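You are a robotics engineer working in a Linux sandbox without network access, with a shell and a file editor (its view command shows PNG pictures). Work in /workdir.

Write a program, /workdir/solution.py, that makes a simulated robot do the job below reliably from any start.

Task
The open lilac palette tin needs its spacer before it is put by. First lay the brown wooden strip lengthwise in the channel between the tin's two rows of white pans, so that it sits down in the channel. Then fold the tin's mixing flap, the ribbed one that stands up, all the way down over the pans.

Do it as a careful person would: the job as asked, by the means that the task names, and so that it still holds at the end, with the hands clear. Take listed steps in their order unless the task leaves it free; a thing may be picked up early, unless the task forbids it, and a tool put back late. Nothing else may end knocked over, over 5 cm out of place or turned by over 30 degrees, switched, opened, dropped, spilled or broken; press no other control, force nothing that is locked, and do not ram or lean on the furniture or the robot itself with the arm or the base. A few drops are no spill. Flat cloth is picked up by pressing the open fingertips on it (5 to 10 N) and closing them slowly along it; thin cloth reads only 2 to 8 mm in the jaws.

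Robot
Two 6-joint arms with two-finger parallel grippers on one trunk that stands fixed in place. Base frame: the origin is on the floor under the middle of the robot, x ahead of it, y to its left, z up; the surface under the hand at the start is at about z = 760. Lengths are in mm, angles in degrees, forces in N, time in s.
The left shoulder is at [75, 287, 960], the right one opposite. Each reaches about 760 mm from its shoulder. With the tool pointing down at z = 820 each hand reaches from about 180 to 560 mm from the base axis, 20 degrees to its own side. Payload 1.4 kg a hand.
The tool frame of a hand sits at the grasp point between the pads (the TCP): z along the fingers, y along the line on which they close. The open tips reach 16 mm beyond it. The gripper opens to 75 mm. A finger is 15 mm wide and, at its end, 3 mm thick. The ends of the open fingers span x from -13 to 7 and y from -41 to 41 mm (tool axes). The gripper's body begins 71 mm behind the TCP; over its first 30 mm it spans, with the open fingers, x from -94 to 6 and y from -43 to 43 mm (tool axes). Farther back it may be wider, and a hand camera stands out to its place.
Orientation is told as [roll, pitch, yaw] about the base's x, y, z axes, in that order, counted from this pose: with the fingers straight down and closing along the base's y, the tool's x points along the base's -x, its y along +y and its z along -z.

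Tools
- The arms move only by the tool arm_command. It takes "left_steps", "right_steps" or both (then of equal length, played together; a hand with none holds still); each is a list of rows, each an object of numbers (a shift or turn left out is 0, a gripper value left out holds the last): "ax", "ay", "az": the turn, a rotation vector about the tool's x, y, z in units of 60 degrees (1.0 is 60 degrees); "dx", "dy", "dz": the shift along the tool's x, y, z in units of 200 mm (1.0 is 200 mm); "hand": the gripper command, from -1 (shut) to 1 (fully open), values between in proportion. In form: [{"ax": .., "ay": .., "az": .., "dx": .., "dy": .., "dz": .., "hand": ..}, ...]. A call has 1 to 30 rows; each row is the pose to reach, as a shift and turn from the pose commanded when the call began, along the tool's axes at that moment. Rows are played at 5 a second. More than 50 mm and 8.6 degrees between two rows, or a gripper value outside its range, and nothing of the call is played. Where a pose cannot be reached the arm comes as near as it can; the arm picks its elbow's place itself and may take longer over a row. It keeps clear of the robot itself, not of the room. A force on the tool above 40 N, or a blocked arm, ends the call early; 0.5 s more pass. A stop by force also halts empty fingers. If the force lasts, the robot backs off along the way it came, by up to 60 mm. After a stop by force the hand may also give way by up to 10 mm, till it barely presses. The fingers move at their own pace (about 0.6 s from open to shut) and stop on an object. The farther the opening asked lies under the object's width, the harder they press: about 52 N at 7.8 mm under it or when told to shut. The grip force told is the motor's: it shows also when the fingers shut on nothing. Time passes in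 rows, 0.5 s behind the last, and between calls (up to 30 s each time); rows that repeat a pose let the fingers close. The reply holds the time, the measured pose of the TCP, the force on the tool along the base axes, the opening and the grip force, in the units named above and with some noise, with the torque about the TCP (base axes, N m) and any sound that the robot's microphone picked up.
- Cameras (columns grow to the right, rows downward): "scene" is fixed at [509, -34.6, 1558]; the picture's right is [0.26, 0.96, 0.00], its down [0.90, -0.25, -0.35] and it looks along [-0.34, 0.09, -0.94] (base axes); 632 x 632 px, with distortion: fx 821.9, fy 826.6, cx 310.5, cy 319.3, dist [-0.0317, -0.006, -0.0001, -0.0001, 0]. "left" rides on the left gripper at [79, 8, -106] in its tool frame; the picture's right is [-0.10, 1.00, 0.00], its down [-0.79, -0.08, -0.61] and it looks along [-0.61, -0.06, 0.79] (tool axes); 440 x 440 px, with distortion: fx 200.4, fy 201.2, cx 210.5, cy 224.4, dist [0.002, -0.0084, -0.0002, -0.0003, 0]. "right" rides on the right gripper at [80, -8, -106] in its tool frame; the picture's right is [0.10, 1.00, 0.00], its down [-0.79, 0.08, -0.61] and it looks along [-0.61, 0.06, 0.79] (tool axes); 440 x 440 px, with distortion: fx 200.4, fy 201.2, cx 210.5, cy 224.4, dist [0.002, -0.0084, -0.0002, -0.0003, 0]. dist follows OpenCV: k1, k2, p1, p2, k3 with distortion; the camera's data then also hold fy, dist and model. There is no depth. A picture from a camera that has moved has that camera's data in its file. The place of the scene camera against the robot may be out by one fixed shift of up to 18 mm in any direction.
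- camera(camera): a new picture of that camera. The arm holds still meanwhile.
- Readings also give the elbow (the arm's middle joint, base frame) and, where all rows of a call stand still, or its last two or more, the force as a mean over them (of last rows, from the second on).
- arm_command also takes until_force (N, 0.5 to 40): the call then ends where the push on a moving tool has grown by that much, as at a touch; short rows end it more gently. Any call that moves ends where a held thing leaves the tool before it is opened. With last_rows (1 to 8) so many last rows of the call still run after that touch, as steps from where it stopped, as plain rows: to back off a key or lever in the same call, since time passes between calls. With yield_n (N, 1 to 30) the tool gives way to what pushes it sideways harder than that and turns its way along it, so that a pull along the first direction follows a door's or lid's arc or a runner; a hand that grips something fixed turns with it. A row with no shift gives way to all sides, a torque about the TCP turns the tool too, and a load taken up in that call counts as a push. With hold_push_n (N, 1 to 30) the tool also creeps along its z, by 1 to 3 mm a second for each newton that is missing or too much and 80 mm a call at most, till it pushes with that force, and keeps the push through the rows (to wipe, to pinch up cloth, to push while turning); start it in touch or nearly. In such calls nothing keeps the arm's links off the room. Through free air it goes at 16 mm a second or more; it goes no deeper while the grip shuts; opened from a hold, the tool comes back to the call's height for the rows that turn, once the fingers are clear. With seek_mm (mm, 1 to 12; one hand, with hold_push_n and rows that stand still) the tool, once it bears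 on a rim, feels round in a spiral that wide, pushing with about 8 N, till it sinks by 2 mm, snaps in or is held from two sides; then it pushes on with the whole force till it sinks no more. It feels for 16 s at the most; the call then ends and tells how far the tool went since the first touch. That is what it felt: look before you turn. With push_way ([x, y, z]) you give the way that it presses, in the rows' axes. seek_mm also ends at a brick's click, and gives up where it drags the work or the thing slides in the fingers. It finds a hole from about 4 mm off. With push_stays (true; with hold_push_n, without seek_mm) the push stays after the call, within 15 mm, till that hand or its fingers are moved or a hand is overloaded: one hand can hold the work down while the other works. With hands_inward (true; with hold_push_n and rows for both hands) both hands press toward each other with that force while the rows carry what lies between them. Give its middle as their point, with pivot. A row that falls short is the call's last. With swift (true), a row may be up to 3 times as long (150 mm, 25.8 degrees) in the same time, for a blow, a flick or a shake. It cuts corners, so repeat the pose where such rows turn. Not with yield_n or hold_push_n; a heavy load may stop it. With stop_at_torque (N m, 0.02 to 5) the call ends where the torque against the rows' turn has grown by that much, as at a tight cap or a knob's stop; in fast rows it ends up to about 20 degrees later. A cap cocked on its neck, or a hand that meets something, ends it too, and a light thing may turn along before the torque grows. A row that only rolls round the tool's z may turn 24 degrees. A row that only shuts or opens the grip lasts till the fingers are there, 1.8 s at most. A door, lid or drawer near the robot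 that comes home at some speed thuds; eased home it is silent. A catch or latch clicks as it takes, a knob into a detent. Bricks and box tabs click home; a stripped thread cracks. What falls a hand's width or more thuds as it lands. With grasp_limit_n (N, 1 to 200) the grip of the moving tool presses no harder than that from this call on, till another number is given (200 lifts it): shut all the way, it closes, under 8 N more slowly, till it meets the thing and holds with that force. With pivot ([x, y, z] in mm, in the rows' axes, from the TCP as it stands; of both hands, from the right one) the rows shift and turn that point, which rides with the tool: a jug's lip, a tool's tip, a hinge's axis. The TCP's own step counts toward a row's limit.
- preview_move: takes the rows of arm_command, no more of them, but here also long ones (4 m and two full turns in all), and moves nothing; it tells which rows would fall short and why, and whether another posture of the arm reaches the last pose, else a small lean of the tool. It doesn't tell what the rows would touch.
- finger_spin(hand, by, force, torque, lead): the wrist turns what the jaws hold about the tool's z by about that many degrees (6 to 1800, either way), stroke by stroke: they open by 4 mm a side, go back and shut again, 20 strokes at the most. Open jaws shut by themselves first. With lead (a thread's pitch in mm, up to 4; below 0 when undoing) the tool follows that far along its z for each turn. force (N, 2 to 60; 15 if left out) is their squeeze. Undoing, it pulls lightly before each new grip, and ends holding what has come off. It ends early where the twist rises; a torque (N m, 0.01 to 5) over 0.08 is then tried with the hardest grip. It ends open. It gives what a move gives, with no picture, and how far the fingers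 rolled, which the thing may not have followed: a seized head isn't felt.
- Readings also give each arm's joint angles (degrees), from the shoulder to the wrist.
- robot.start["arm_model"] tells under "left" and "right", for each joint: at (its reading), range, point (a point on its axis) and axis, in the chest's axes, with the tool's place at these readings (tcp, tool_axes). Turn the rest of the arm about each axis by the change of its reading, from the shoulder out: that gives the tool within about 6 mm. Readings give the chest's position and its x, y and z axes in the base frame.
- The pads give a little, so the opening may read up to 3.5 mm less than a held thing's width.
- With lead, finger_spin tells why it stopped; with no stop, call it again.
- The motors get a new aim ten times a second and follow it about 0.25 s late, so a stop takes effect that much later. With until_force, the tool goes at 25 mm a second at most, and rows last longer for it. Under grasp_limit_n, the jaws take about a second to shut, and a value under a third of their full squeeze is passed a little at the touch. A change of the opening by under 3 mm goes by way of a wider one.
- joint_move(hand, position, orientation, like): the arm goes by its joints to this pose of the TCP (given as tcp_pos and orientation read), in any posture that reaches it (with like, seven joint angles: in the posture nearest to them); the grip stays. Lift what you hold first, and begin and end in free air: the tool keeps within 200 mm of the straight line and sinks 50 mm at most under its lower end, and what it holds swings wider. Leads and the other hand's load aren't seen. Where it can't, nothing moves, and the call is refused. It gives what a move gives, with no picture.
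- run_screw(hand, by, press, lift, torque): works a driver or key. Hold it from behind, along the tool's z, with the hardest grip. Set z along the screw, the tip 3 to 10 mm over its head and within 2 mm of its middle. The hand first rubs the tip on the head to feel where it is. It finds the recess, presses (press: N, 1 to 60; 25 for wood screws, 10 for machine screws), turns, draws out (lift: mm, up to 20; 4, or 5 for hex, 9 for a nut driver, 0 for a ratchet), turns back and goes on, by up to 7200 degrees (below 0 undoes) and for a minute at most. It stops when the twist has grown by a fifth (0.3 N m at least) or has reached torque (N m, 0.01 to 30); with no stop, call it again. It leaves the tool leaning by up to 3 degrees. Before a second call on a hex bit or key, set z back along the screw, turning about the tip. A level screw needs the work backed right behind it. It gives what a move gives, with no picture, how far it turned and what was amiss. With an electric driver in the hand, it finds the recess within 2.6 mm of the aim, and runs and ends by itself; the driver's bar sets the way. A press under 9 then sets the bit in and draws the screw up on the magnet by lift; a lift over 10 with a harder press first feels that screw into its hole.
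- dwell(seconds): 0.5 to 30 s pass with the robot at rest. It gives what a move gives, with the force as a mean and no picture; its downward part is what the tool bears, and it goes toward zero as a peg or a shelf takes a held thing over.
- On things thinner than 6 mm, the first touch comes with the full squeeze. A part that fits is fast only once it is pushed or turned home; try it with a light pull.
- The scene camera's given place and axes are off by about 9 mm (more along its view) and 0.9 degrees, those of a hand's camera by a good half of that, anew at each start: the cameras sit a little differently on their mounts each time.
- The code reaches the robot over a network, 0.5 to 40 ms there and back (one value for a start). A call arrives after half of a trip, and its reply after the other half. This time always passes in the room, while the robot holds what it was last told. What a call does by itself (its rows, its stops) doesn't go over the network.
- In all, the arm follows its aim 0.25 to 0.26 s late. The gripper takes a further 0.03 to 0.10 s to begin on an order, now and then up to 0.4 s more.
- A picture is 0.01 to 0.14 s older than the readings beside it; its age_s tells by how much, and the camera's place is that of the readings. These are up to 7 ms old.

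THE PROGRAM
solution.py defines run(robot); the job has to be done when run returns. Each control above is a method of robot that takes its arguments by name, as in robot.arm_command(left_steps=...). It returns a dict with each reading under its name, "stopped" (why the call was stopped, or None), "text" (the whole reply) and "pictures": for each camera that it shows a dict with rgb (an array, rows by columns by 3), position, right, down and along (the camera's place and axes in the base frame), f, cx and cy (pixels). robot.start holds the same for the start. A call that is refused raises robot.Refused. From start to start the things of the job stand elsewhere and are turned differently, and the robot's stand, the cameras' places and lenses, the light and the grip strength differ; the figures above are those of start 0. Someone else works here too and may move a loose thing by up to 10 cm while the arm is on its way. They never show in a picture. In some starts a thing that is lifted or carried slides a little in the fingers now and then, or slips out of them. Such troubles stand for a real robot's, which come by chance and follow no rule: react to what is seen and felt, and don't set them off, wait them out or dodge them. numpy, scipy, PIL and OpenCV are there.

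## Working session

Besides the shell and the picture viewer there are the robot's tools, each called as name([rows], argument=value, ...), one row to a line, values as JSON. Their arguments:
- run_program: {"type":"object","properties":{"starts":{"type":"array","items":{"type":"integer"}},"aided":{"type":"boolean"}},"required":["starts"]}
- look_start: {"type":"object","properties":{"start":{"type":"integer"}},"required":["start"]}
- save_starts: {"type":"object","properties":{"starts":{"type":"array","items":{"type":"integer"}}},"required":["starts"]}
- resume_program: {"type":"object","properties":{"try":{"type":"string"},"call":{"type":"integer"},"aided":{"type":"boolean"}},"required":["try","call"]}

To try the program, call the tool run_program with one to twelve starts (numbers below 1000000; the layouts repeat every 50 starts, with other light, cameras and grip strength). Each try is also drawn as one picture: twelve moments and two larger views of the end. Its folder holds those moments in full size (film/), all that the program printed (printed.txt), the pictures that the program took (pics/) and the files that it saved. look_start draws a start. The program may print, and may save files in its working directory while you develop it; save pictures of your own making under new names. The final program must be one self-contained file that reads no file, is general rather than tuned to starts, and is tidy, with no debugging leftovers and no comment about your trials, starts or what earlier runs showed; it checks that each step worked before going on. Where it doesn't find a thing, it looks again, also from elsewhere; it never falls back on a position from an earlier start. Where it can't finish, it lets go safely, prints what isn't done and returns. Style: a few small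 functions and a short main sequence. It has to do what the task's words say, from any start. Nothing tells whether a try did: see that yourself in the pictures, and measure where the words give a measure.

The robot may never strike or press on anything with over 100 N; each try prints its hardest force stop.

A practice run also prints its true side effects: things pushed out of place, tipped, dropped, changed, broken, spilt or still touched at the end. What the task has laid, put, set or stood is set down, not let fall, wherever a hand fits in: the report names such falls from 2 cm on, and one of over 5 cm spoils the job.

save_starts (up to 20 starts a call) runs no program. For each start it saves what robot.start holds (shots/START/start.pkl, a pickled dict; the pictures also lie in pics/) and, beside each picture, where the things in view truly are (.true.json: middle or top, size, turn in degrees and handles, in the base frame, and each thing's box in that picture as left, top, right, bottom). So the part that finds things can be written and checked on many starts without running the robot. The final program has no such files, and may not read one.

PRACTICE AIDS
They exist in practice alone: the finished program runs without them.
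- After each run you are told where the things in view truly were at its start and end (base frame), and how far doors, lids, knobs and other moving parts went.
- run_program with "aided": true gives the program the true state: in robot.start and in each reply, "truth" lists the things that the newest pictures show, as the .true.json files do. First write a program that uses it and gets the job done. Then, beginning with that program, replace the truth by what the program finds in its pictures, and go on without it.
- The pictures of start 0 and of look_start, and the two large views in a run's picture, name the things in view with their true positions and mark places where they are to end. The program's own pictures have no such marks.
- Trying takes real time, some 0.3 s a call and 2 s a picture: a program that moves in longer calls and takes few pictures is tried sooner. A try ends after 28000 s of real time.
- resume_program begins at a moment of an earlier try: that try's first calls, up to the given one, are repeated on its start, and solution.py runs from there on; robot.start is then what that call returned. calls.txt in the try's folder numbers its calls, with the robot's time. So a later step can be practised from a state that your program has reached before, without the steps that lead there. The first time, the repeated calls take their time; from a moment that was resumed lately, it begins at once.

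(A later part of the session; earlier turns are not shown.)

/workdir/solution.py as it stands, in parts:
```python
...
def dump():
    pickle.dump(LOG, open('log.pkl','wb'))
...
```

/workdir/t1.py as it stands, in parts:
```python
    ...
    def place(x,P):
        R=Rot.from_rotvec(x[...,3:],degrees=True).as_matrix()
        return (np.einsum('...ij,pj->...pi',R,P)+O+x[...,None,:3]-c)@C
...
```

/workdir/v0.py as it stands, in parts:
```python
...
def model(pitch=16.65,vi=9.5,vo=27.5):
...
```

View /workdir/tmp/a.png

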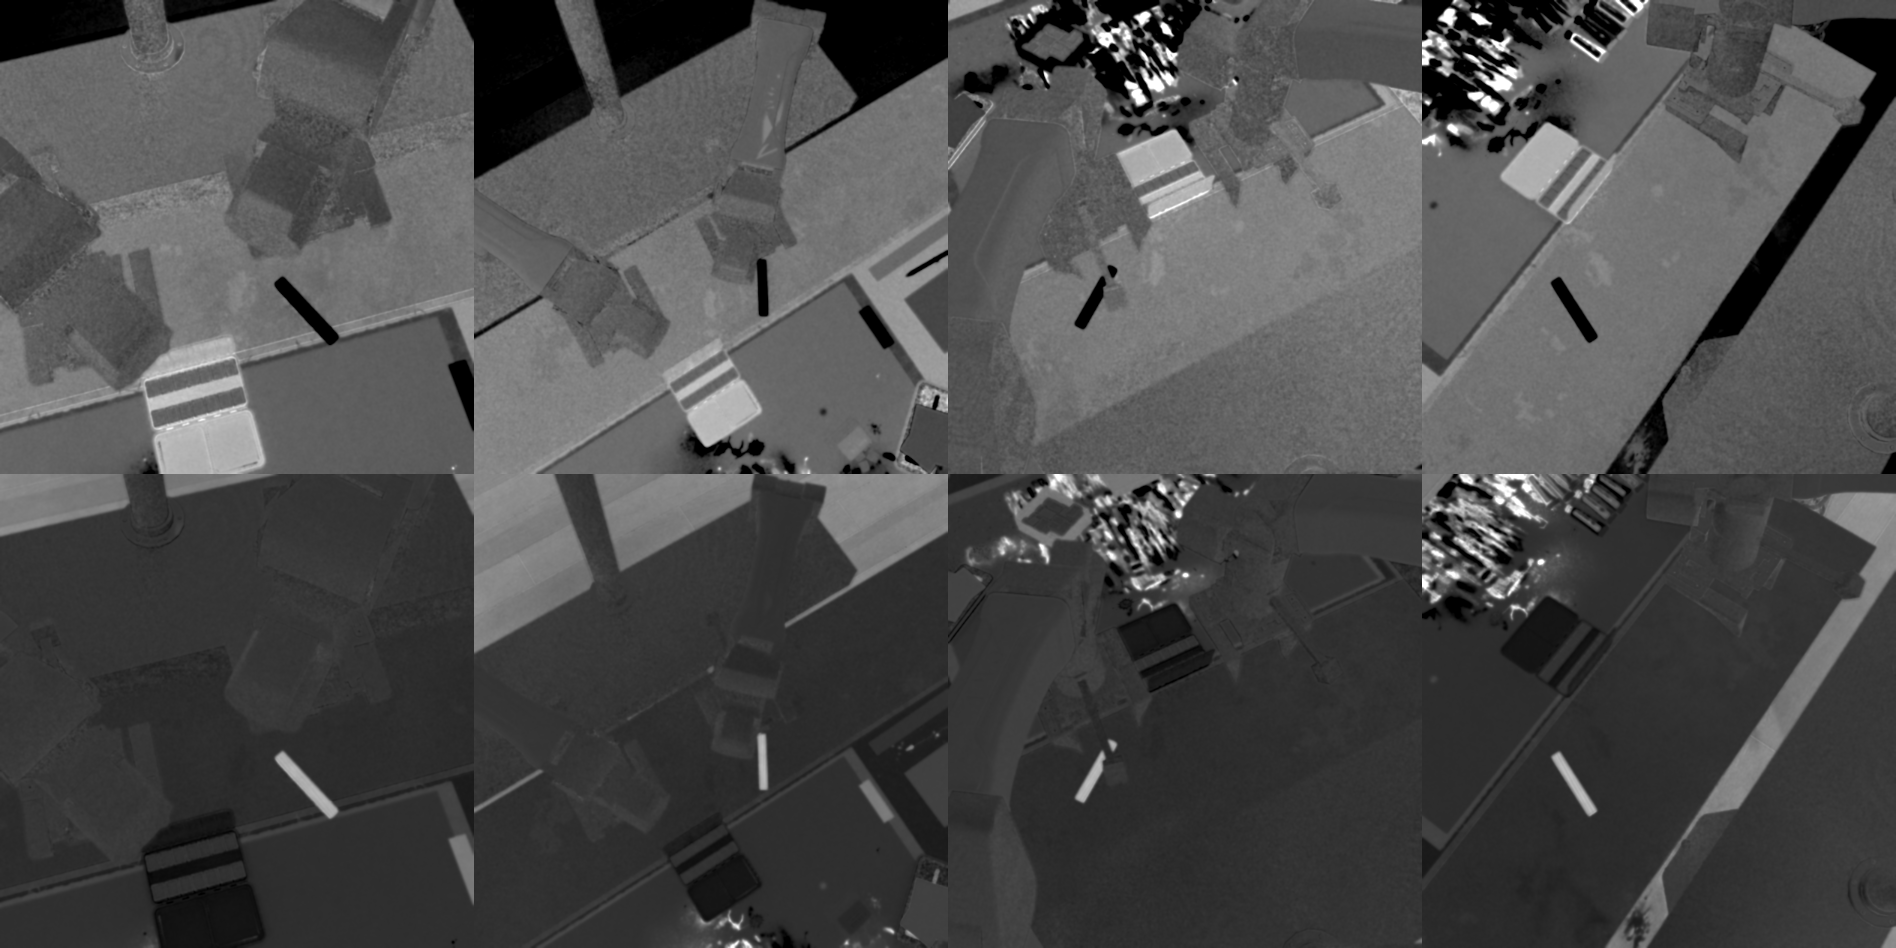

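```bash
mkdir -p /workdir/src; cd /workdir; cat > src/a_head.py <<'E'
"""Lay the wooden strip in the palette tin's channel, then fold the mixing flap down.

Lengths are in mm, angles in degrees, and a pose is a 4 x 4 matrix in the base frame.
Tin frame:   origin over the channel's middle, level with the pans' rims; x across the
             channel towards the open lid, y along the channel, z up.
Strip frame: origin in its middle; x along it, y across its broad face, z through it.
Hand frame:  origin between the fingertips' lowest corners; x level towards the hand's
             camera, y along the closing line, z up. The tool leans in it about y.
"""
import itertools

import cv2
import numpy as np
from scipy.ndimage import gaussian_filter1d, map_coordinates
from scipy.optimize import least_squares
from scipy.spatial.transform import Rotation

TABLE_Z = 760.0
TIN_HEIGHT = 15.0
STRIP = np.array([108.0, 15.0, 10.0])
PAN_PITCH = 16.65
HINGE = np.array([-34.0, 0.0, 1.0])
FLAP_LENGTH = 66.0
FLAP_OPEN = 100.0

TOOL_DOWN = np.diag([-1.0, 1.0, -1.0])
FINGERTIP = np.array([6.5, 0.0, 15.5])


# ---------------------------------------------------------------- geometry

def frame(at=(0, 0, 0), turn=(0, 0, 0)):
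    """A pose from a position and either a rotation vector or a rotation matrix."""
    pose = np.eye(4)
    turn = np.array(turn, float)
    pose[:3, :3] = turn if turn.ndim == 2 else Rotation.from_rotvec(turn, degrees=True).as_matrix()
    pose[:3, 3] = at
    return pose


def turn_of(pose):
    return Rotation.from_matrix(pose[:3, :3]).as_rotvec(degrees=True)


def yaw_of(pose):
    return np.degrees(np.arctan2(pose[1, 0], pose[0, 0]))


def upright(pose):
    """The pose with its place and heading, but level."""
    return frame(pose[:3, 3], (0, 0, yaw_of(pose)))


def shifted(pose, by):
    return frame(by) @ pose


def between(a, b):
    return np.linalg.inv(a) @ b


def placed(pose, points):
    return np.asarray(points, float) @ pose[:3, :3].T + pose[:3, 3]


def corners(xs, ys, zs):
    return np.array(list(itertools.product(xs, ys, zs)), float)

E
cat > src/b_vision.py <<'E'

# ---------------------------------------------------------------- pictures

def camera_pose(picture):
    axes = np.stack([picture['right'], picture['down'], picture['along']], axis=1)
    return frame(picture['position'], Rotation.from_matrix(axes).as_matrix())


def sample(image, pixels):
    return map_coordinates(image, [pixels[..., 1], pixels[..., 0]], order=1, cval=0.0)


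class View:
    """A picture with its camera's pose and the colour maps that the finders work on."""

    def __init__(self, picture, pose=None):
        self.pose = camera_pose(picture) if pose is None else pose
        self.matrix = np.array([[picture['f'], 0, picture['cx']],
                                [0, picture.get('fy', picture['f']), picture['cy']], [0, 0, 1.0]])
        self.dist = np.array(picture.get('dist', np.zeros(5)), float)
        rgb = cv2.GaussianBlur(picture['rgb'].astype(np.float32), (0, 0), 0.6) + 8
        cast = np.median(rgb / rgb[..., 1:2], axis=(0, 1))
        red, green, blue = np.moveaxis(rgb / cast, 2, 0)
        self.light = np.log((red + green + blue) / 3)
        self.lilac = np.clip(np.log(blue / green) / 0.13, 0, 1)
        self.brown = np.clip(red - blue, 0, None)
        self.wood = ((np.log(red / blue) > 0.4) & (np.abs(np.log(red / green) - 0.2) < 0.11))
        self.clear = np.ones(rgb.shape[:2], np.float32)

    def pixels(self, points):
        local = placed(np.linalg.inv(self.pose), points)
        x, y = np.moveaxis(local[..., :2] / np.maximum(local[..., 2:], 1.0), -1, 0)
        k1, k2, p1, p2, k3 = self.dist
        r = np.minimum(x * x + y * y, 3.0)
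        bend = 1 + r * (k1 + r * (k2 + r * k3))
        bent = np.stack([x * bend + 2 * p1 * x * y + p2 * (r + 2 * x * x),
                         y * bend + 2 * p2 * x * y + p1 * (r + 2 * y * y)], axis=-1)
        return bent * np.diag(self.matrix)[:2] + self.matrix[:2, 2]

    def rays(self, pixels):
        flat = cv2.undistortPoints(np.reshape(pixels, (-1, 1, 2)).astype(float), self.matrix, self.dist)
        return np.c_[flat[:, 0], np.ones(len(flat))] @ self.pose[:3, :3].T

    def on_level(self, pixels, z):
        """Where the rays through these pixels meet the level plane at height z."""
        rays, eye = self.rays(pixels), self.pose[:3, 3]
        return eye + rays * ((z - eye[2]) / np.minimum(rays[:, 2:], -1e-3))

    def hide(self, points, margin=2):
        """Leave the convex body with these corners out of all measurements."""
        hull = cv2.convexHull(np.clip(self.pixels(points), -2000, 2000).round().astype(np.int32))
        cv2.fillConvexPoly(self.clear, hull, 0.0)
        cv2.polylines(self.clear, [hull], True, 0.0, 2 * margin + 1)


def find_marks(view, pose, marks, reach):
    """Search across each mark (a bright line, or the outer edge of a colour) for its true place."""
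    points, along, outward, kinds = marks
    at = view.pixels(placed(pose, points))
    normal = (view.pixels(placed(pose, points + along)) - at) @ [[0, 1], [-1, 0]]
    side = np.sum(normal * (view.pixels(placed(pose, points + outward)) - at), axis=1, keepdims=True)
    normal *= np.where(side < 0, -1, 1) / (np.linalg.norm(normal, axis=1, keepdims=True) + 1e-9)
    steps = np.arange(-reach - 4, reach + 4.1, 0.25)
    lines = at[:, None] + steps[:, None] * normal[:, None]
    response = np.zeros(lines.shape[:2])
    for kind, image, order, usual in (('line', view.light, 2, 0.003), ('lilac', view.lilac, 1, 0.03),
                                      ('wood', view.brown, 1, 1.0)):
        chosen = kinds == kind
        if chosen.any():
            response[chosen] = -gaussian_filter1d(sample(image, lines[chosen]), 3.2, order=order) / usual
    response *= sample(view.clear, lines) > 0.99
    peaks = (response >= np.roll(response, 1, 1)) & (response >= np.roll(response, -1, 1))
    merit = np.where(peaks & (np.abs(steps) <= reach), response, 0) * np.exp(-0.5 * (steps / reach) ** 2)
    best = merit.argmax(axis=1)
    strength = np.clip(response[np.arange(len(at)), best], 0, 1) * (merit.max(axis=1) > 0)
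    seen = sample(view.clear, at) > 0.99
    return at + steps[best, None] * normal, normal, strength * seen, seen


def fit_pose(views, guess, marks_of, spread, reaches):
    """Fit a model's marks to pictures; spread says how far (mm, degrees) the guess may be out.

    Returns the pose and the share of the marks in sight that were found where it puts them.
    """
    change, share = np.zeros(6), 0.0
    pose_of = lambda x: guess @ frame(x[:3], x[3:])
    for reach in reaches:
        found = []
        for view in views:
            marks = marks_of(view, pose_of(change), reach)
            found.append((view, marks[0], *find_marks(view, pose_of(change), marks, reach)))
        misses = lambda x: np.concatenate([np.sum((view.pixels(placed(pose_of(x), points)) - at) * normal, axis=1)
                                           for view, points, at, normal, _, _ in found])
        strength, seen = (np.concatenate([entry[i] for entry in found]) for i in (4, 5))
        scale = 0.25 * reach

        def residuals(x):
            miss = misses(x)
            return np.r_[strength * miss / np.sqrt(1 + np.abs(miss / scale) ** 1.5), x / spread]
        change = least_squares(residuals, change, max_nfev=15).x
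        share = np.sum((np.abs(misses(change)) < 1.0) & (strength > 0.4)) / max(seen.sum(), 0.35 * len(seen))
    return pose_of(change), share


def as_marks(rows):
    return tuple(np.array(column) for column in zip(*rows))


# ---------------------------------------------------------------- the tin

def tin_marks(view, pose, reach):
    """The lid's outline and the rows' edges for a wide search; the white rims for a narrow one."""
    x, y = np.eye(3)[:2]
    eye = placed(np.linalg.inv(pose), view.pose[:3, 3])
    outline = [((108.0, v, 0), y, x) for v in range(-48, 49, 8)]
    outline += [((u, 63.5 * s, 0), x, s * y) for u in range(48, 97, 6) for s in (-1, 1)]
    rows = [(at, along, out, 'lilac') for at, along, out in outline if reach > 4 or (eye - at) @ out < 0]
    rows += [(at - out, along, out, 'line') for at, along, out in outline if reach <= 4 and (eye - at) @ out > 0]
    for s in (-1, 1):
        if reach > 4:
            rows += [((28.0 * s, v, 0), y, -s * x, 'lilac') for v in range(-50, 51, 10)]
            rows += [((9.0 * s, v, 0), y, s * x, 'lilac') for v in range(-50, 51, 10)]
            continue
        rows += [((u * s, PAN_PITCH * k + v, 0), y, x, 'line')
                 for k in range(-3, 4) for v in (-4, 0, 4) for u in (9.5, 27.5)]
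        rows += [((u * s, np.clip(PAN_PITCH * (k - 3.5), -57.4, 57.4), 0), x, y, 'line')
                 for k in range(8) for u in (14, 18.5, 23)]
        rows += [((u, 61.3 * s, 0), x, y, 'line') for u in range(-20, 21, 8) if eye[1] * s > 0]
    return as_marks(rows)


def spot_tin(view, yaws):
    """Search the table for the tin's pattern of lilac lid, channel and rims between white rows."""
    cell, middle = 2.5, np.array([430.0, 0.0, TABLE_Z + TIN_HEIGHT])
    u, v = np.meshgrid(np.arange(-32.5, 120.1, cell), np.arange(-75, 75.1, cell))
    pans = (np.abs(np.abs(u) - 18.5) < 10) & (np.abs(v) < 59)
    pattern = cv2.GaussianBlur(((u < 108) & (np.abs(v) < 63) & ~pans).astype(np.float32), (0, 0), 1)
    span = np.arange(-400, 400, cell)
    grid = np.stack([*np.meshgrid(span, span), np.zeros((len(span),) * 2)], axis=-1)
    lilac = cv2.GaussianBlur(view.lilac * view.clear, (0, 0), 1)
    best = (-1.0, None)
    for yaw in yaws:
        table = frame(middle, (0, 0, yaw))
        plan = cv2.remap(lilac, view.pixels(placed(table, grid)).astype(np.float32), None, cv2.INTER_LINEAR)
        match = cv2.matchTemplate(plan, pattern - pattern.mean(), cv2.TM_CCORR)
        _, score, _, (column, row) = cv2.minMaxLoc(match)
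        if score > best[0]:
            best = (score, table @ frame((span[column] - u[0, 0], span[row] - v[0, 0], 0)))
    return best[1]


def fit_tin(view, guess, rough):
    if rough:
        return fit_pose([view], guess, tin_marks, np.array([20, 20, 12, 4, 4, 10.0]), (10, 6, 4, 3, 2, 1.5))
    return fit_pose([view], guess, tin_marks, np.array([6, 6, 6, 1.5, 1.5, 3.0]), (6, 4, 3, 2, 1.5))


# ---------------------------------------------------------------- the strip

def strip_marks(view, pose, reach):
    """Points on those edges of the strip that make its outline in this view."""
    half, axes, rows = STRIP / 2, np.eye(3), []
    eye = placed(np.linalg.inv(pose), view.pose[:3, 3])
    for k, count in enumerate((26, 7, 4)):
        i, j = (k + 1) % 3, (k + 2) % 3
        for a, b in itertools.product((-1, 1), repeat=2):
            if (a * eye[i] > half[i]) != (b * eye[j] > half[j]):
                out = a * axes[i] + b * axes[j]
                rows += [(out * half + t * axes[k], axes[k], out * half * 0.1, 'wood')
                         for t in np.linspace(2.5 - half[k], half[k] - 2.5, count)]
    return as_marks(rows)


def spot_strip(view):
    """Level poses of the wood-coloured patches that have about the strip's size, likeliest first."""
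    mask = cv2.morphologyEx(view.wood.astype(np.uint8), cv2.MORPH_OPEN, np.ones((2, 2), np.uint8))
    patches = []
    for contour in cv2.findContours(mask, cv2.RETR_EXTERNAL, cv2.CHAIN_APPROX_NONE)[0]:
        if cv2.contourArea(contour) < 120:
            continue
        points = view.on_level(contour, TABLE_Z + 0.7 * STRIP[2])[:, :2]
        (x, y), (length, width), yaw = cv2.minAreaRect(points.astype(np.float32))
        if width > length:
            length, width, yaw = width, length, yaw + 90
        if 75 < length < 165 and 8 < width < 45 and 180 < x < 680 and abs(y) < 480:
            patches.append((abs(length - 112), frame((x, y, TABLE_Z + STRIP[2] / 2), (0, 0, yaw))))
    return [pose for _, pose in sorted(patches, key=lambda patch: patch[0])]


def fit_strip(views, guess, spread=(15, 15, 10, 2, 2, 10)):
    return fit_pose(views, guess, strip_marks, np.array(spread, float), (14, 8, 5, 3, 2, 1.5))

E
cat > dev.py <<'E'
import pickle, json, sys, time, glob
import numpy as np, cv2
np.set_printoptions(precision=2,suppress=True,linewidth=220)
exec(''.join(open(f).read() for f in sorted(glob.glob('/workdir/src/[a-y]_*.py'))))
def truth(s):
    T={}
    for c in ['scene','left','right']:
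        for t in json.load(open(f'/workdir/shots/{s}/pics/000_{c}.true.json'))['things']: T.setdefault(t['name'],t)
    return T
def draw(pic,view,items,S=3,crop=None):
    im=cv2.resize(np.ascontiguousarray(pic['rgb'][...,::-1]),None,fx=S,fy=S,interpolation=cv2.INTER_CUBIC)
    cl=cv2.resize(view.clear,None,fx=S,fy=S)
    im[cl<0.5,0]=np.clip(im[cl<0.5,0].astype(int)+50,0,255)
    for pose,mk,col in items:
        if pose is None: continue
        for u in view.pixels(placed(pose,mk(view,pose,1.5)[0])): cv2.circle(im,tuple(np.round((u+.5)*S-.5).astype(int).tolist()),1,col,-1)
    if crop: im=im[crop[1]*S:crop[3]*S,crop[0]*S:crop[2]*S]
    return im
def sheet(ims,cols,out='/workdir/tmp/a.png'):
    ims=list(ims)
    while len(ims)%cols: ims.append(np.zeros_like(ims[0]))
    cv2.imwrite(out,np.vstack([np.hstack(ims[i:i+cols]) for i in range(0,len(ims),cols)]))
E
cat > t4.py <<'E'
from dev import *
for s in range(40):
    d=pickle.load(open(f'shots/{s}/start.pkl','rb')); T=truth(s)
    O=np.array(T['pan rack channel']['top'])+[-.5,0,10]; S=np.array(T['wooden strip']['centre'])
    t=time.time()
    v=View(d['pictures']['scene'])
    g=spot_tin(v,range(0,360,6)); tin,q=fit_tin(v,g,True)
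    line=f'{s:2d} tin {g[:3,3]-O} {yaw_of(g):.0f} -> {tin[:3,3]-O} {turn_of(tin)} q={q:.2f} |'
    for c in spot_strip(v):
        p,q=fit_strip([v],c)
        line+=f' strip {p[:3,3]-S} {(yaw_of(p)-T["wooden strip"]["yaw"]+90)%180-90:.1f} q={q:.2f}'
    print(line, round(time.time()-t,1))
E
python3 t4.py
```

```text
 0 tin [-1.  0.  0.] 0 -> [ -2.42  -0.66 -10.95] [ 0.09 -2.62 -0.52] q=0.88 | strip [-1.95  0.9  -6.41] -1.6 q=0.64 1.4
 1 tin [-1. 20.  0.] 0 -> [  1.64  18.28 -13.08] [ 0.6   2.63 -0.46] q=0.99 | strip [ 2.07 19.08 -7.99] -0.1 q=1.00 1.4
 2 tin [11.5 27.5  0. ] 0 -> [14.62 26.29 -6.45] [2.22 1.77 0.17] q=0.97 | strip [16.   28.43 -5.37] 1.4 q=0.80 1.8
 3 tin [ 26.5 -30.    0. ] 0 -> [ 26.76 -29.04 -15.76] [ 0.2   2.61 -0.11] q=0.88 | strip [ 27.93 -29.01  -5.89] -0.6 q=0.88 strip [-180.94  396.8     1.21] -59.8 q=0.46 1.6
 4 tin [-6.   2.5  0. ] 0 -> [ -1.61   2.85 -12.15] [ 2.08  4.25 -0.12] q=0.95 | strip [  1.06   4.63 -12.46] -1.0 q=0.99 1.3
 5 tin [4.  2.5 0. ] 0 -> [ 6.99  3.   -5.67] [0.86 2.23 0.28] q=0.76 | 1.1
 6 tin [14.  0.  0.] 0 -> [ 14.63  -3.42 -14.21] [-2.32  0.7  -0.13] q=0.95 | strip [14.6  -1.69 -6.26] -0.3 q=1.00 1.2
 7 tin [-6.   7.5  0. ] 0 -> [-5.06  7.13 -5.44] [ 0.3   1.93 -0.13] q=0.67 | strip [-4.87  7.89 -1.25] 1.8 q=0.50 1.3
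 8 tin [-6.   7.5  0. ] 0 -> [-6.04  4.32 -2.64] [0.62 1.21 0.1 ] q=0.63 | strip [ 10.1  -13.48  -5.08] -0.1 q=0.57 2.1
 9 tin [-11.   0.   0.] 0 -> [-10.95  -2.   -13.39] [0.95 4.94 0.8 ] q=0.76 | strip [-12.85  -2.36 -15.68] 1.0 q=0.92 1.3
10 tin [131.5 -12.5   0. ] 180 -> [131.44  -9.63   0.51] [   2.16    3.89 -178.47] q=0.44 | strip [-4.13 -6.87  0.68] 0.1 q=0.62 1.3
11 tin [6.5 2.5 0. ] 0 -> [ 8.13  2.52 -9.52] [-0.06  2.97 -0.93] q=0.97 | strip [10.23  3.77 -8.64] -0.8 q=1.00 1.2
12 tin [21.5 -7.5  0. ] 0 -> [21.83 -8.52 -1.93] [-1.47  1.3  -0.01] q=0.83 | strip [20.52 -8.37 -5.24] -0.8 q=0.74 1.3
13 tin [19.  -2.5  0. ] 0 -> [18.49 -2.39  0.72] [-1.16  0.88  0.45] q=0.86 | strip [15.   -2.7   0.09] 0.8 q=1.00 strip [-201.19 -168.74   -1.17] -68.3 q=0.36 1.4
14 tin [ 69. -15.   0.] 90 -> [71.36 -7.56 -3.86] [ 2.45  2.82 90.58] q=0.27 | strip [19.64 29.25 -1.54] 0.2 q=0.99 1.3
15 tin [ 14.  -17.5   0. ] 0 -> [ 11.99 -23.49 -14.52] [ 0.31 -1.23  0.83] q=0.91 | strip [ 11.   -23.62  -3.43] 1.5 q=0.91 1.3
16 tin [-6.  0.  0.] 0 -> [-7.08 -0.9  -2.02] [-0.16  2.45 -0.25] q=0.91 | strip [-6.96  1.28  1.89] -0.0 q=1.00 1.2
17 tin [-6.   2.5  0. ] 0 -> [-3.76  1.99 -4.87] [0.69 2.28 0.75] q=0.89 | strip [ -3.02   3.49 -10.15] 1.0 q=0.93 1.4
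18 tin [-3.5 -5.   0. ] 0 -> [  1.01  -6.72 -13.34] [0.62 3.1  0.69] q=0.88 | 1.3
19 tin [-6.  -2.5  0. ] 0 -> [-4.85 -1.7  -0.16] [2.11 2.75 0.33] q=0.89 | strip [-3.66  3.29 -4.18] -0.3 q=0.85 1.4
20 tin [-6.  17.5  0. ] 0 -> [-2.87 15.47 -6.78] [-0.06  3.88  0.81] q=0.80 | strip [-5.37 14.06 -7.18] 1.3 q=1.00 1.2
21 tin [ -1.  -12.5   0. ] 0 -> [  2.03 -11.16 -15.17] [ 0.14  2.9  -0.62] q=0.62 | strip [  3.4  -10.16  -9.24] -2.3 q=0.66 1.4
22 tin [-16.   -7.5   0. ] 0 -> [-11.51  -9.68 -12.52] [-0.06  2.85  0.35] q=0.98 | strip [-13.46  -9.84  -7.69] 0.3 q=1.00 1.3
23 tin [-8.5 -2.5  0. ] 0 -> [-12.58  -3.82   7.45] [1.33 1.58 0.19] q=0.74 | strip [-7.09  1.38  1.37] -0.1 q=0.64 1.4
24 tin [  4. -10.   0.] 0 -> [ 3.1  -9.68  0.63] [-0.59  1.92  0.68] q=0.89 | 1.1
25 tin [-6. 25.  0.] 0 -> [-4.82 26.73 -4.64] [0.91 1.85 1.08] q=0.51 | strip [-6.97 13.23 -6.1 ] 0.5 q=1.00 1.3
26 tin [124.  -12.5   0. ] 180 -> [125.15 -13.84  -7.06] [  -2.33    3.73 -178.35] q=0.36 | strip [ -1.7  -16.88  -9.83] -1.9 q=0.53 1.4
27 tin [19.  12.5  0. ] 0 -> [20.09 10.35  1.86] [3.09 3.07 1.06] q=0.93 | strip [17.51 13.16 -1.5 ] 0.0 q=0.70 strip [-158.64  190.34    2.58] -61.7 q=0.50 1.5
28 tin [-1. 10.  0.] 0 -> [ 0.84  8.46 -2.38] [1.82 3.07 0.28] q=0.73 | strip [  5.48  11.76 -10.86] -0.4 q=1.00 1.4
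29 tin [6.5 2.5 0. ] 0 -> [  6.77   2.81 -13.72] [-2.8  -2.47 -0.99] q=0.95 | strip [  9.92   5.   -13.08] -1.4 q=1.00 1.7
30 tin [ 1.5 -2.5  0. ] 0 -> [-1.93 -4.23  5.88] [0.65 2.19 0.6 ] q=0.75 | strip [-0.02 -1.9  -3.52] 0.8 q=0.65 1.4
31 tin [  1.5 -10.    0. ] 0 -> [  1.07 -10.08  -4.29] [-1.96  0.53 -0.32] q=0.95 | strip [ 2.19 -7.23 -0.37] -0.5 q=0.74 1.9
32 tin [-26.  -5.   0.] 0 -> [-24.11  -3.68  -2.08] [-0.93  2.95 -0.46] q=0.66 | 1.3
33 tin [-1.   7.5  0. ] 0 -> [ 1.16  6.   -6.41] [0.39 2.58 0.21] q=0.86 | 1.3
34 tin [ 1.5 -7.5  0. ] 0 -> [ -2.93  -6.59 -21.72] [ 0.6  -4.06 -1.13] q=0.92 | strip [ 3.76 -6.11 -4.18] 0.7 q=0.54 1.5
35 tin [129.  -0.   0.] 180 -> [131.5   -0.34  -5.01] [   0.81    4.55 -178.36] q=0.49 | strip [-1.31 -2.7  -6.86] -0.2 q=0.77 1.5
36 tin [ 11.5 -15.    0. ] 0 -> [ 12.52 -17.23  -4.71] [-0.5   3.16  0.24] q=0.81 | 2.2
37 tin [-8.5 -7.5  0. ] 0 -> [-10.64  -5.29 -22.5 ] [ 0.   -1.76 -0.24] q=0.96 | strip [-9.2  -7.87 -4.19] -2.3 q=0.54 1.6
38 tin [-11.  20.   0.] 0 -> [-8.5  17.18 -3.85] [0.58 2.34 0.46] q=0.97 | strip [-9.35 18.75 -3.89] 0.7 q=0.99 1.4
39 tin [ 19.  -12.5   0. ] 0 -> [ 21.01 -14.64  -7.8 ] [-1.19  1.74 -0.32] q=0.92 | strip [ 20.28 -13.46  -6.54] 0.5 q=0.96 1.8
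```

```bash
cd /workdir; cat > src/c_hand.py <<'E'

# ---------------------------------------------------------------- the hands

def tool_in_hand(lean):
    """The tool's pose in the hand frame when it leans this far towards its camera."""
    axes = frame(turn=(0, lean, 0)) @ frame(turn=np.diag([1.0, -1.0, -1.0]))
    return axes @ frame(-FINGERTIP)


def hand_parts(opening):
    """Corners of the two fingers and of the gripper's body, in the tool frame."""
    fingers = [np.r_[corners((-3, 7), (opening / 2, opening / 2 + 3), (16,)),
                     corners((-80, 7), (opening / 2, opening / 2 + 30), (-54, -66))] * (1, s, 1) for s in (-1, 1)]
    return fingers + [corners((-94, 7), (-50, 50), (-64, -130))]


class Hand:
    """One arm, steered in poses that are corrected by what its camera has shown."""

    def __init__(self, robot, side):
        self.robot, self.side = robot, side
        self.model = robot.start['arm_model'][side]
        self.chest = frame(robot.start['chest position'], np.transpose(robot.start['chest axes']))
        self.slant = np.eye(3)
        self.read(robot.start)
        self.aim = self.pose
        self.told_mount = between(self.pose, camera_pose(robot.start['pictures'][side]))
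        self.mount = self.told_mount

    def read(self, reply):
        told = Rotation.from_euler('xyz', reply[self.side + '_orientation'], degrees=True).as_matrix()
        self.pose = frame(reply[self.side + '_tcp_pos'], self.slant @ told @ TOOL_DOWN)
        self.joints = np.array(reply[self.side + '_joint angles'])
        self.opening = reply[self.side + '_grip_width']

    def tool_at(self, joints):
        pose = np.eye(4)
        for angle, axis, point in zip(joints - self.model['at'], self.model['axis'], self.model['point']):
            pose = pose @ frame(point, angle * np.array(axis)) @ frame(np.negative(point))
        return self.chest @ pose @ frame(self.model['tcp'], np.transpose(self.model['tool_axes']))

    def play(self, poses, opening=None, **options):
        """Run through the poses at five a second; False if the arm stopped or fell short."""
        rows = []
        for pose in poses:
            shift = (self.slant.T @ self.aim[:3, :3]).T @ (pose[:3, 3] - self.aim[:3, 3])
            values = np.r_[shift / 200, turn_of(between(self.aim, pose)) / 60]
            rows.append(dict(zip(('dx', 'dy', 'dz', 'ax', 'ay', 'az'), values.tolist())))
            if opening is not None:
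                rows[-1]['hand'] = opening / 37.5 - 1
        reply = self.robot.arm_command(**{self.side + '_steps': rows}, **options)
        self.read(reply)
        done = not reply['stopped'] and 'out of reach' not in reply['text']
        self.aim = poses[-1] if done else self.pose
        return done

    def move(self, *poses, opening=None, step=30.0, turn_step=7.0):
        """Go through the poses on straight lines, step mm a row at the most."""
        rows, last = [], self.aim
        for pose in poses:
            shift, turn = pose[:3, 3] - last[:3, 3], turn_of(between(last, pose))
            count = int(max(np.linalg.norm(shift) / step, np.linalg.norm(turn) / turn_step)) + 1
            rows += [shifted(last, shift * t) @ frame(turn=turn * t) for t in np.arange(1, count + 1) / count]
            last = pose
        return all(self.play(rows[i:i + 20], opening) for i in range(0, len(rows), 20))

    def shake(self, size):
        """A small turn of all joints, as a step in the tool frame."""
        return between(self.tool_at(self.joints), self.tool_at(self.joints + size * SHAKE))

    def settle(self, pose, size=1.0):
        """Come to the pose with a fading shake, so that the joints' friction leaves no offset."""
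        sizes = size * np.linspace(1, 0, 11) * (-1) ** np.arange(11)
        done = self.play([pose @ self.shake(s) for s in sizes])
        self.aim = self.pose
        return done

    def grip(self, opening):
        self.play([self.aim] * 2, opening)

    def look(self):
        picture = self.robot.camera(camera=self.side)['pictures'][self.side]
        told = camera_pose(picture) @ np.linalg.inv(self.told_mount)
        self.pose = frame(told[:3, 3], self.slant @ told[:3, :3])
        view = View(picture, self.pose @ self.mount)
        for part in hand_parts(self.opening):
            view.hide(placed(self.pose, part))
        return view

E
sed -i 's/^FINGERTIP = .*/&\nSHAKE = np.array([0.6, 1.0, 0.0, -1.4, 1.2, 1.2, 1.4])/' src/a_head.py
cat > src/z_debug.py <<'E'


# ---- development only
import pickle as _pk
np.set_printoptions(precision=1, suppress=True, linewidth=200)
_LOG = []
class _Spy:
    def __init__(s, robot):
        s._r = robot; s.start = robot.start; s.Refused = robot.Refused
        _LOG.append(('start', {}, robot.start, None))
    def __getattr__(s, name):
        f = getattr(s._r, name)
        def call(**kw):
            r = f(**kw)
            _LOG.append((name, kw, r, None))
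            if name != 'camera':
                side = 'left' if 'left_steps' in kw or kw.get('hand') == 'left' else 'right'
                extra = [l for l in r['text'].split('\n') if not l.startswith(('left_', 'right_', 'chest', 'time_s', 'left joints', 'right joints'))]
                print('   [%d]' % (len(_LOG) - 1), side, r['time_s'], r[side + '_tcp_pos'], r[side + '_orientation'], 'F', r[side + '_force'], 'w', r[side + '_grip_width'], r['stopped'] or '', extra or '')
            else:
                print('   [%d] picture' % (len(_LOG) - 1), kw['camera'], [(t['centre'], t['yaw'], t['tilt']) for t in r.get('truth', []) if t['name'] == 'wooden strip'])
            return r
        return call
_look = Hand.look
def _look2(self):
    v = _look(self)
    _LOG[-1] = _LOG[-1][:3] + (dict(pose=self.pose, cam=v.pose, opening=self.opening, slant=self.slant, clear=v.clear.astype(np.uint8)),)
    return v
Hand.look = _look2
_run = run
def run(robot):
    try:
        _run(_Spy(robot))
    finally:
        _pk.dump(_LOG, open('log.pkl', 'wb'))
E
cat > exp1.py <<'E'
def run(robot):
    T={t['name']:t for t in robot.start['truth']}
    tin=frame(np.array(T['pan rack channel']['top'])+[-.5,0,10])
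    S=frame(T['wooden strip']['centre'],(0,0,T['wooden strip']['yaw']))
    L=Hand(robot,'left'); A=Hand(robot,'right')
    A.move(frame((330,-280,900),(0,0,-90))@tool_in_hand(20))
    L.move(frame((380,170,880),(0,0,150))@tool_in_hand(15)); L.look()
    robot.camera(camera='scene')
    yaw=(yaw_of(S)-45)%180+45
    g=frame(S[:3,3]+[0,0,-2],(0,0,yaw))@tool_in_hand(0)
    L.move(shifted(g,(0,0,60)),opening=50); L.settle(shifted(g,(0,0,50))); v=L.look()
    s,q=fit_strip([v],spot_strip(v)[0]); print(s[:3,3],turn_of(s),q)
    g=frame(s[:3,3]+[0,0,-2],(0,0,(yaw_of(s)-45)%180+45))@tool_in_hand(0)
    L.move(shifted(g,(0,0,12)),step=15); L.settle(g); L.look(); L.grip(0); L.look()
    L.move(shifted(g,(0,0,25)),step=10); L.look()
    st=tin@frame((-115,20,-12),(0,0,90))@tool_in_hand(0)
    L.move(shifted(st,(0,0,25))); L.look(); L.move(shifted(st,(0,0,4)),step=8); L.settle(st); L.look(); L.grip(40); L.move(shifted(st,(0,0,60))); L.look()
    L.move(frame((330,280,900),(0,0,90))@tool_in_hand(20))
    A.move(tin@frame((70,-60,110),(0,0,-90))@tool_in_hand(20),opening=75); v=A.look()
    A.move(tin@frame((0,-40,90),(0,0,-90))@tool_in_hand(20)); v=A.look()
    A.move(tin@frame((-115,-10,90),(0,0,-90))@tool_in_hand(20),opening=40); A.look()
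    A.settle(tin@frame((-115,0,35),(0,0,-90))@tool_in_hand(20)); v=A.look()
    s,q=fit_strip([v],spot_strip(v)[0]); print(s[:3,3],turn_of(s),q)
    g=frame(s[:3,3],(0,0,(yaw_of(s)+180)%180-180))@frame((15,0,0))@tool_in_hand(20)
    A.move(shifted(g,(0,0,10)),step=15); A.settle(g); A.look(); A.grip(0); A.look()
    A.move(shifted(g,(0,0,35)),step=10); A.look()
    H=lambda x,y,z: tin@frame((x,y,z),(0,0,-90))@tool_in_hand(20)
    A.move(H(-115,-150,28),H(0,-150,28)); A.look(); A.move(H(0,-15,25)); A.settle(H(0,-15,20)); A.look()
    for k in range(3): A.settle(H(0,-15,20)); A.look()
    A.settle(H(1,-15,20)); A.look();A.settle(H(-1,-15,20)); A.look(); A.settle(H(0,-15,17)); A.look()
E
cat src/[a-c]_*.py exp1.py src/z_debug.py > solution.py
```

```text
(no output)
```

run_program(starts=[2,12], aided=true)

```text
start 2: the program crashed; ended at 33 s after 30 calls; force stops 0; side effects: none; picture: runs/005_start2/film.png
truly, at the start (base frame, mm): wooden strip middle [322.0, 123.0, 765.0], turned -19.0 degrees; pan rack channel top [459.0, -55.0, 765.0], turned -90.0 degrees; mixing flap middle [419.0, -55.0, 809.0], turned to 100.0 degrees (shut 0.0, open 184.0); half pan middle [440.0, -5.0, 770.0], turned -90.0 degrees; half pan middle [440.0, -22.0, 770.0], turned -90.0 degrees; half pan middle [477.0, -5.0, 770.0], turned -90.0 degrees; half pan middle [440.0, -38.0, 770.0], turned -90.0 degrees; half pan middle [477.0, -22.0, 770.0], turned -90.0 degrees; half pan middle [440.0, -105.0, 770.0], turned -90.0 degrees; half pan middle [440.0, -88.0, 770.0], turned -90.0 degrees; half pan middle [440.0, -55.0, 770.0], turned -90.0 degrees; half pan middle [477.0, -38.0, 770.0], turned -90.0 degrees; half pan middle [440.0, -72.0, 770.0],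 turned -90.0 degrees; palette tin middle [459.0, -55.0, 769.0], turned -90.0 degrees; pan rack middle [459.0, -55.0, 768.0], turned -90.0 degrees; half pan middle [477.0, -55.0, 770.0], turned -90.0 degrees
truly, at the end (base frame, mm): wooden strip middle [343.0, -36.0, 765.0], turned -90.0 degrees; pan rack channel top [459.0, -55.0, 765.0], turned -90.0 degrees; mixing flap middle [419.0, -55.0, 809.0], turned to 100.0 degrees (shut 0.0, open 184.0); half pan middle [440.0, -72.0, 770.0], turned -90.0 degrees; half pan middle [440.0, -55.0, 770.0], turned -90.0 degrees; half pan middle [440.0, -88.0, 770.0], turned -90.0 degrees; half pan middle [440.0, -105.0, 770.0], turned -90.0 degrees; half pan middle [440.0, -5.0, 770.0], turned -90.0 degrees; palette tin middle [459.0, -55.0, 769.0], turned -90.0 degrees; pan rack middle [459.0, -55.0, 768.0], turned -90.0 degrees; half pan middle [477.0, -72.0, 770.0], turned -90.0 degrees; half pan middle [477.0, -55.0, 770.0], turned -90.0 degrees; half pan middle [477.0, -88.0, 770.0], turned -90.0 degrees; half pan middle [477.0, -38.0, 770.0], turned -90.0 degrees; half pan middle [477.0, -105.0, 770.0], turned -90.0 degrees; half pan middle [477.0, -22.0, 770.0], turned -90.0 degrees
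truly, parts that move: mixing flap turns from 0 (shut) to 184 (open) degrees: 100 at the start, 100 to 100 on the way, 100 at the end; palette lid turns from 0 (shut) to 180 (open) degrees: 180 at the start, 180 to 180 on the way, 180 at the end; pan rack spring tab turns from -5 (shut) to 12 (open) degrees: -1.3 at the start, -1.3 to -1.3 on the way, -1.3 at the end; pan rack spring tab turns from -5 (shut) to 12 (open) degrees: -1.3 at the start, -1.3 to -1.3 on the way, -1.3 at the end; pan rack spring tab turns from -5 (shut) to 12 (open) degrees: -1.3 at the start, -1.3 to -1.3 on the way, -1.3 at the end; pan rack spring tab turns from -5 (shut) to 12 (open) degrees: -1.3 at the start, -1.3 to -1.3 on the way, -1.3 at the end; pan rack spring tab turns from -5 (shut) to 12 (open) degrees: -1.3 at the start, -1.3 to -1.3 on the way, -1.3 at the end; pan rack spring tab turns from -5 (shut) to 12 (open) degrees: -1.3 at the start, -1.3 to -1.3 on the way, -1.3 at the end
, 123.0, 765.0], -19.0, 0)]
   [11] left 14.8 [327.0, 117.7, 777.4] [-0.3, -0.3, -17.9] F [0.3, -0.2, 1.2] w 14.3  
   [12] picture left [([321.0, 119.0, 765.0], -18.0, 0)]
   [13] left 16.1 [321.5, 120.6, 793.5] [0.0, 1.1, -18.3] F [0.4, 0.4, -2.6] w 14.3  
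   [14] picture left [([316.0, 123.0, 781.0], -18.0, 1)]
   [15] left 18.9 [343.4, -39.7, 805.1] [-0.1, -0.3, -89.7] F [-4.7, 6.2, -0.2] w 14.2  
   [16] picture left [([345.0, -34.0, 794.0], -90.0, 3)]
   [17] left 20.1 [345.2, -42.8, 787.0] [0.1, -0.6, -89.7] F [0.3, 0.6, 1.6] w 14.2  
   [18] left 22.9 [342.7, -41.9, 779.2] [-0.1, 0.0, -89.9] F [0.1, -0.1, 2.0] w 14.2  
   [19] picture left [([343.0, -37.0, 768.0], -90.0, 3)]
   [20] left 24.1 [342.7, -41.2, 779.0] [-0.2, 0.0, -89.9] F [-1.6, 1.8, 0.9] w 40.1  
   [21] left 25.1 [341.2, -38.3, 827.5] [-0.9, 1.0, -90.2] F [0.4, -0.9, -2.6] w 40.1  
   [22] picture left [([343.0, -36.0, 765.0], -90.0, 0)]
   [23] left 28.1 [329.5, 280.4, 911.3] [-0.8, -19.1, -89.6] F [-0.2, -0.5, -1.8] w 40.1  
   [24] right 30.4 [528.2, -114.1, 904.8] [-0.4, -20.4, 90.2] F [-12.2, -4.2, -3.5] w 75.0  
   [25] picture right [([343.0, -36.0, 765.0], -90.0, 0)]
   [26] right 31.7 [457.7, -93.5, 876.8] [0.9, -20.0, 89.9] F [10.1, 3.7, -0.2] w 75.0  
   [27] picture right [([343.0, -36.0, 765.0], -90.0, 0)]
   [28] right 33.1 [343.8, -63.4, 879.8] [0.5, -19.8, 90.0] F [5.7, 3.8, 0.2] w 40.0  
   [29] picture right [([343.0, -36.0, 765.0], -90.0, 0)]
Traceback (most recent call last):
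  File "solution.py", line 413, in run
    _run(_Spy(robot))
    ~~~~^^^^^^^^^^^^^
  File "solution.py", line 372, in run
    A.settle(tin@frame((-115,0,35),(0,0,-90))@tool_in_hand(20)); v=A.look()
    ~~~~~~~~^^^^^^^^^^^^^^^^^^^^^^^^^^^^^^^^^^^^^^^^^^^^^^^^^^^
  File "solution.py", line 335, in settle
    done = self.play([pose @ self.shake(s) for s in sizes])
  File "solution.py", line 312, in play
    reply = self.robot.arm_command(**{self.side + '_steps': rows}, **options)
  File "solution.py", line 394, in call
    r = f(**kw)
Refused: row 1 steps farther than a row can; nothing moved

start 12: the program crashed; ended at 37 s after 30 calls; force stops 0; side effects: none; picture: runs/005_start12/film.png
truly, at the start (base frame, mm): wooden strip middle [412.0, 163.0, 765.0], turned 38.0 degrees; pan rack channel top [509.0, -5.0, 765.0], turned -90.0 degrees; mixing flap middle [469.0, -5.0, 809.0], turned to 100.0 degrees (shut 0.0, open 184.0); half pan middle [490.0, -55.0, 770.0], turned -90.0 degrees; half pan middle [490.0, -38.0, 770.0], turned -90.0 degrees; half pan middle [490.0, -22.0, 770.0], turned -90.0 degrees; half pan middle [490.0, -5.0, 770.0], turned -90.0 degrees; half pan middle [490.0, 12.0, 770.0], turned -90.0 degrees; half pan middle [490.0, 28.0, 770.0], turned -90.0 degrees; steel ruler middle [510.0, 540.0, 761.0], turned -89.0 degrees; palette tin middle [509.0, -5.0, 769.0], turned -90.0 degrees; pan rack middle [509.0, -5.0, 768.0], turned -90.0 degrees; half pan middle [490.0, 45.0, 770.0], turned -90.0 degrees; half pan middle [527.0, -55.0, 770.0], turned -90.0 degrees; half pan middle [527.0, -39.0, 770.0], turned -90.0 degrees; half pan middle [527.0, -22.0, 770.0], turned -90.0 degrees
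truly, at the end (base frame, mm): wooden strip middle [394.0, 33.0, 765.0], turned -89.0 degrees; pan rack channel top [509.0, -6.0, 765.0], turned -90.0 degrees; mixing flap middle [469.0, -6.0, 809.0], turned to 100.2 degrees (shut 0.0, open 184.0); half pan middle [491.0, -39.0, 770.0], turned -90.0 degrees; half pan middle [491.0, -23.0, 770.0], turned -90.0 degrees; half pan middle [491.0, -56.0, 770.0], turned -90.0 degrees; half pan middle [491.0, -6.0, 770.0], turned -90.0 degrees; half pan middle [491.0, 11.0, 770.0], turned -90.0 degrees; half pan middle [491.0, 27.0, 770.0], turned -90.0 degrees; half pan middle [490.0, 44.0, 770.0], turned -90.0 degrees; palette tin middle [509.0, -6.0, 769.0], turned -90.0 degrees; pan rack middle [509.0, -6.0, 768.0], turned -90.0 degrees; half pan middle [527.0, -39.0, 770.0], turned -90.0 degrees; half pan middle [527.0, -23.0, 770.0], turned -90.0 degrees; half pan middle [527.0, -56.0, 770.0], turned -90.0 degrees; half pan middle [527.0, -6.0, 770.0], turned -90.0 degrees
truly, parts that move: mixing flap turns from 0 (shut) to 184 (open) degrees: 100 at the start, 100 to 100.2 on the way, 100.2 at the end; palette lid turns from 0 (shut) to 180 (open) degrees: 180 at the start, 180 to 180 on the way, 180 at the end
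eft [([412.0, 163.0, 765.0], 38.0, 0)]
   [13] left 18.2 [421.4, 171.4, 796.7] [0.7, 0.7, 36.9] F [4.5, -2.1, -3.0] w 13.8  
   [14] picture left [([410.0, 163.0, 785.0], 37.0, 1)]
   [15] left 22.6 [394.7, 9.3, 806.1] [-0.1, -0.2, -89.4] F [-5.6, 5.2, 1.3] w 13.8  
   [16] picture left [([396.0, 31.0, 790.0], -88.0, 4)]
   [17] left 23.7 [395.8, 7.9, 788.8] [0.3, -0.7, -89.4] F [0.2, -0.8, 1.3] w 13.8  
   [18] left 26.4 [393.7, 10.2, 782.6] [0.0, 0.6, -89.8] F [1.8, -4.2, 2.5] w 13.8  
   [19] picture left [([395.0, 32.0, 767.0], -89.0, 3)]
   [20] left 28.0 [393.5, 10.2, 783.1] [0.1, 0.8, -89.8] F [0.3, -0.7, -0.2] w 39.7  
   [21] left 28.9 [391.1, 10.5, 827.5] [-0.7, 0.6, -89.9] F [-4.0, 4.3, -2.0] w 39.7  
   [22] picture left [([394.0, 33.0, 765.0], -89.0, 0)]
   [23] left 31.5 [332.4, 279.5, 910.6] [-0.5, -20.2, -89.8] F [5.1, 0.4, 1.2] w 39.7  
   [24] right 34.0 [562.6, -89.9, 915.2] [-7.6, -22.9, 93.0] F [-5.0, -2.9, -2.5] w 74.9  ['right hand out of reach, approached as far as the arm can: row 10 (row 10: joint 4 at its end (1 is at the shoulder); short by 25.0 mm and 0.0 degrees)']
   [25] picture right [([394.0, 33.0, 765.0], -89.0, 0)]
   [26] right 35.2 [476.0, -57.2, 865.3] [8.6, -16.0, 87.2] F [12.6, 5.7, 1.2] w 74.9  
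   [27] picture right [([394.0, 33.0, 765.0], -89.0, 0)]
   [28] right 36.5 [364.1, -25.4, 880.8] [8.0, -16.3, 87.6] F [6.5, 5.2, 0.8] w 40.3  
   [29] picture right [([394.0, 33.0, 765.0], -89.0, 0)]
Traceback (most recent call last):
  File "solution.py", line 413, in run
    _run(_Spy(robot))
    ~~~~^^^^^^^^^^^^^
  File "solution.py", line 372, in run
    A.settle(tin@frame((-115,0,35),(0,0,-90))@tool_in_hand(20)); v=A.look()
    ~~~~~~~~^^^^^^^^^^^^^^^^^^^^^^^^^^^^^^^^^^^^^^^^^^^^^^^^^^^
  File "solution.py", line 335, in settle
    done = self.play([pose @ self.shake(s) for s in sizes])
  File "solution.py", line 312, in play
    reply = self.robot.arm_command(**{self.side + '_steps': rows}, **options)
  File "solution.py", line 394, in call
    r = f(**kw)
Refused: row 1 steps farther than a row can; nothing moved
```

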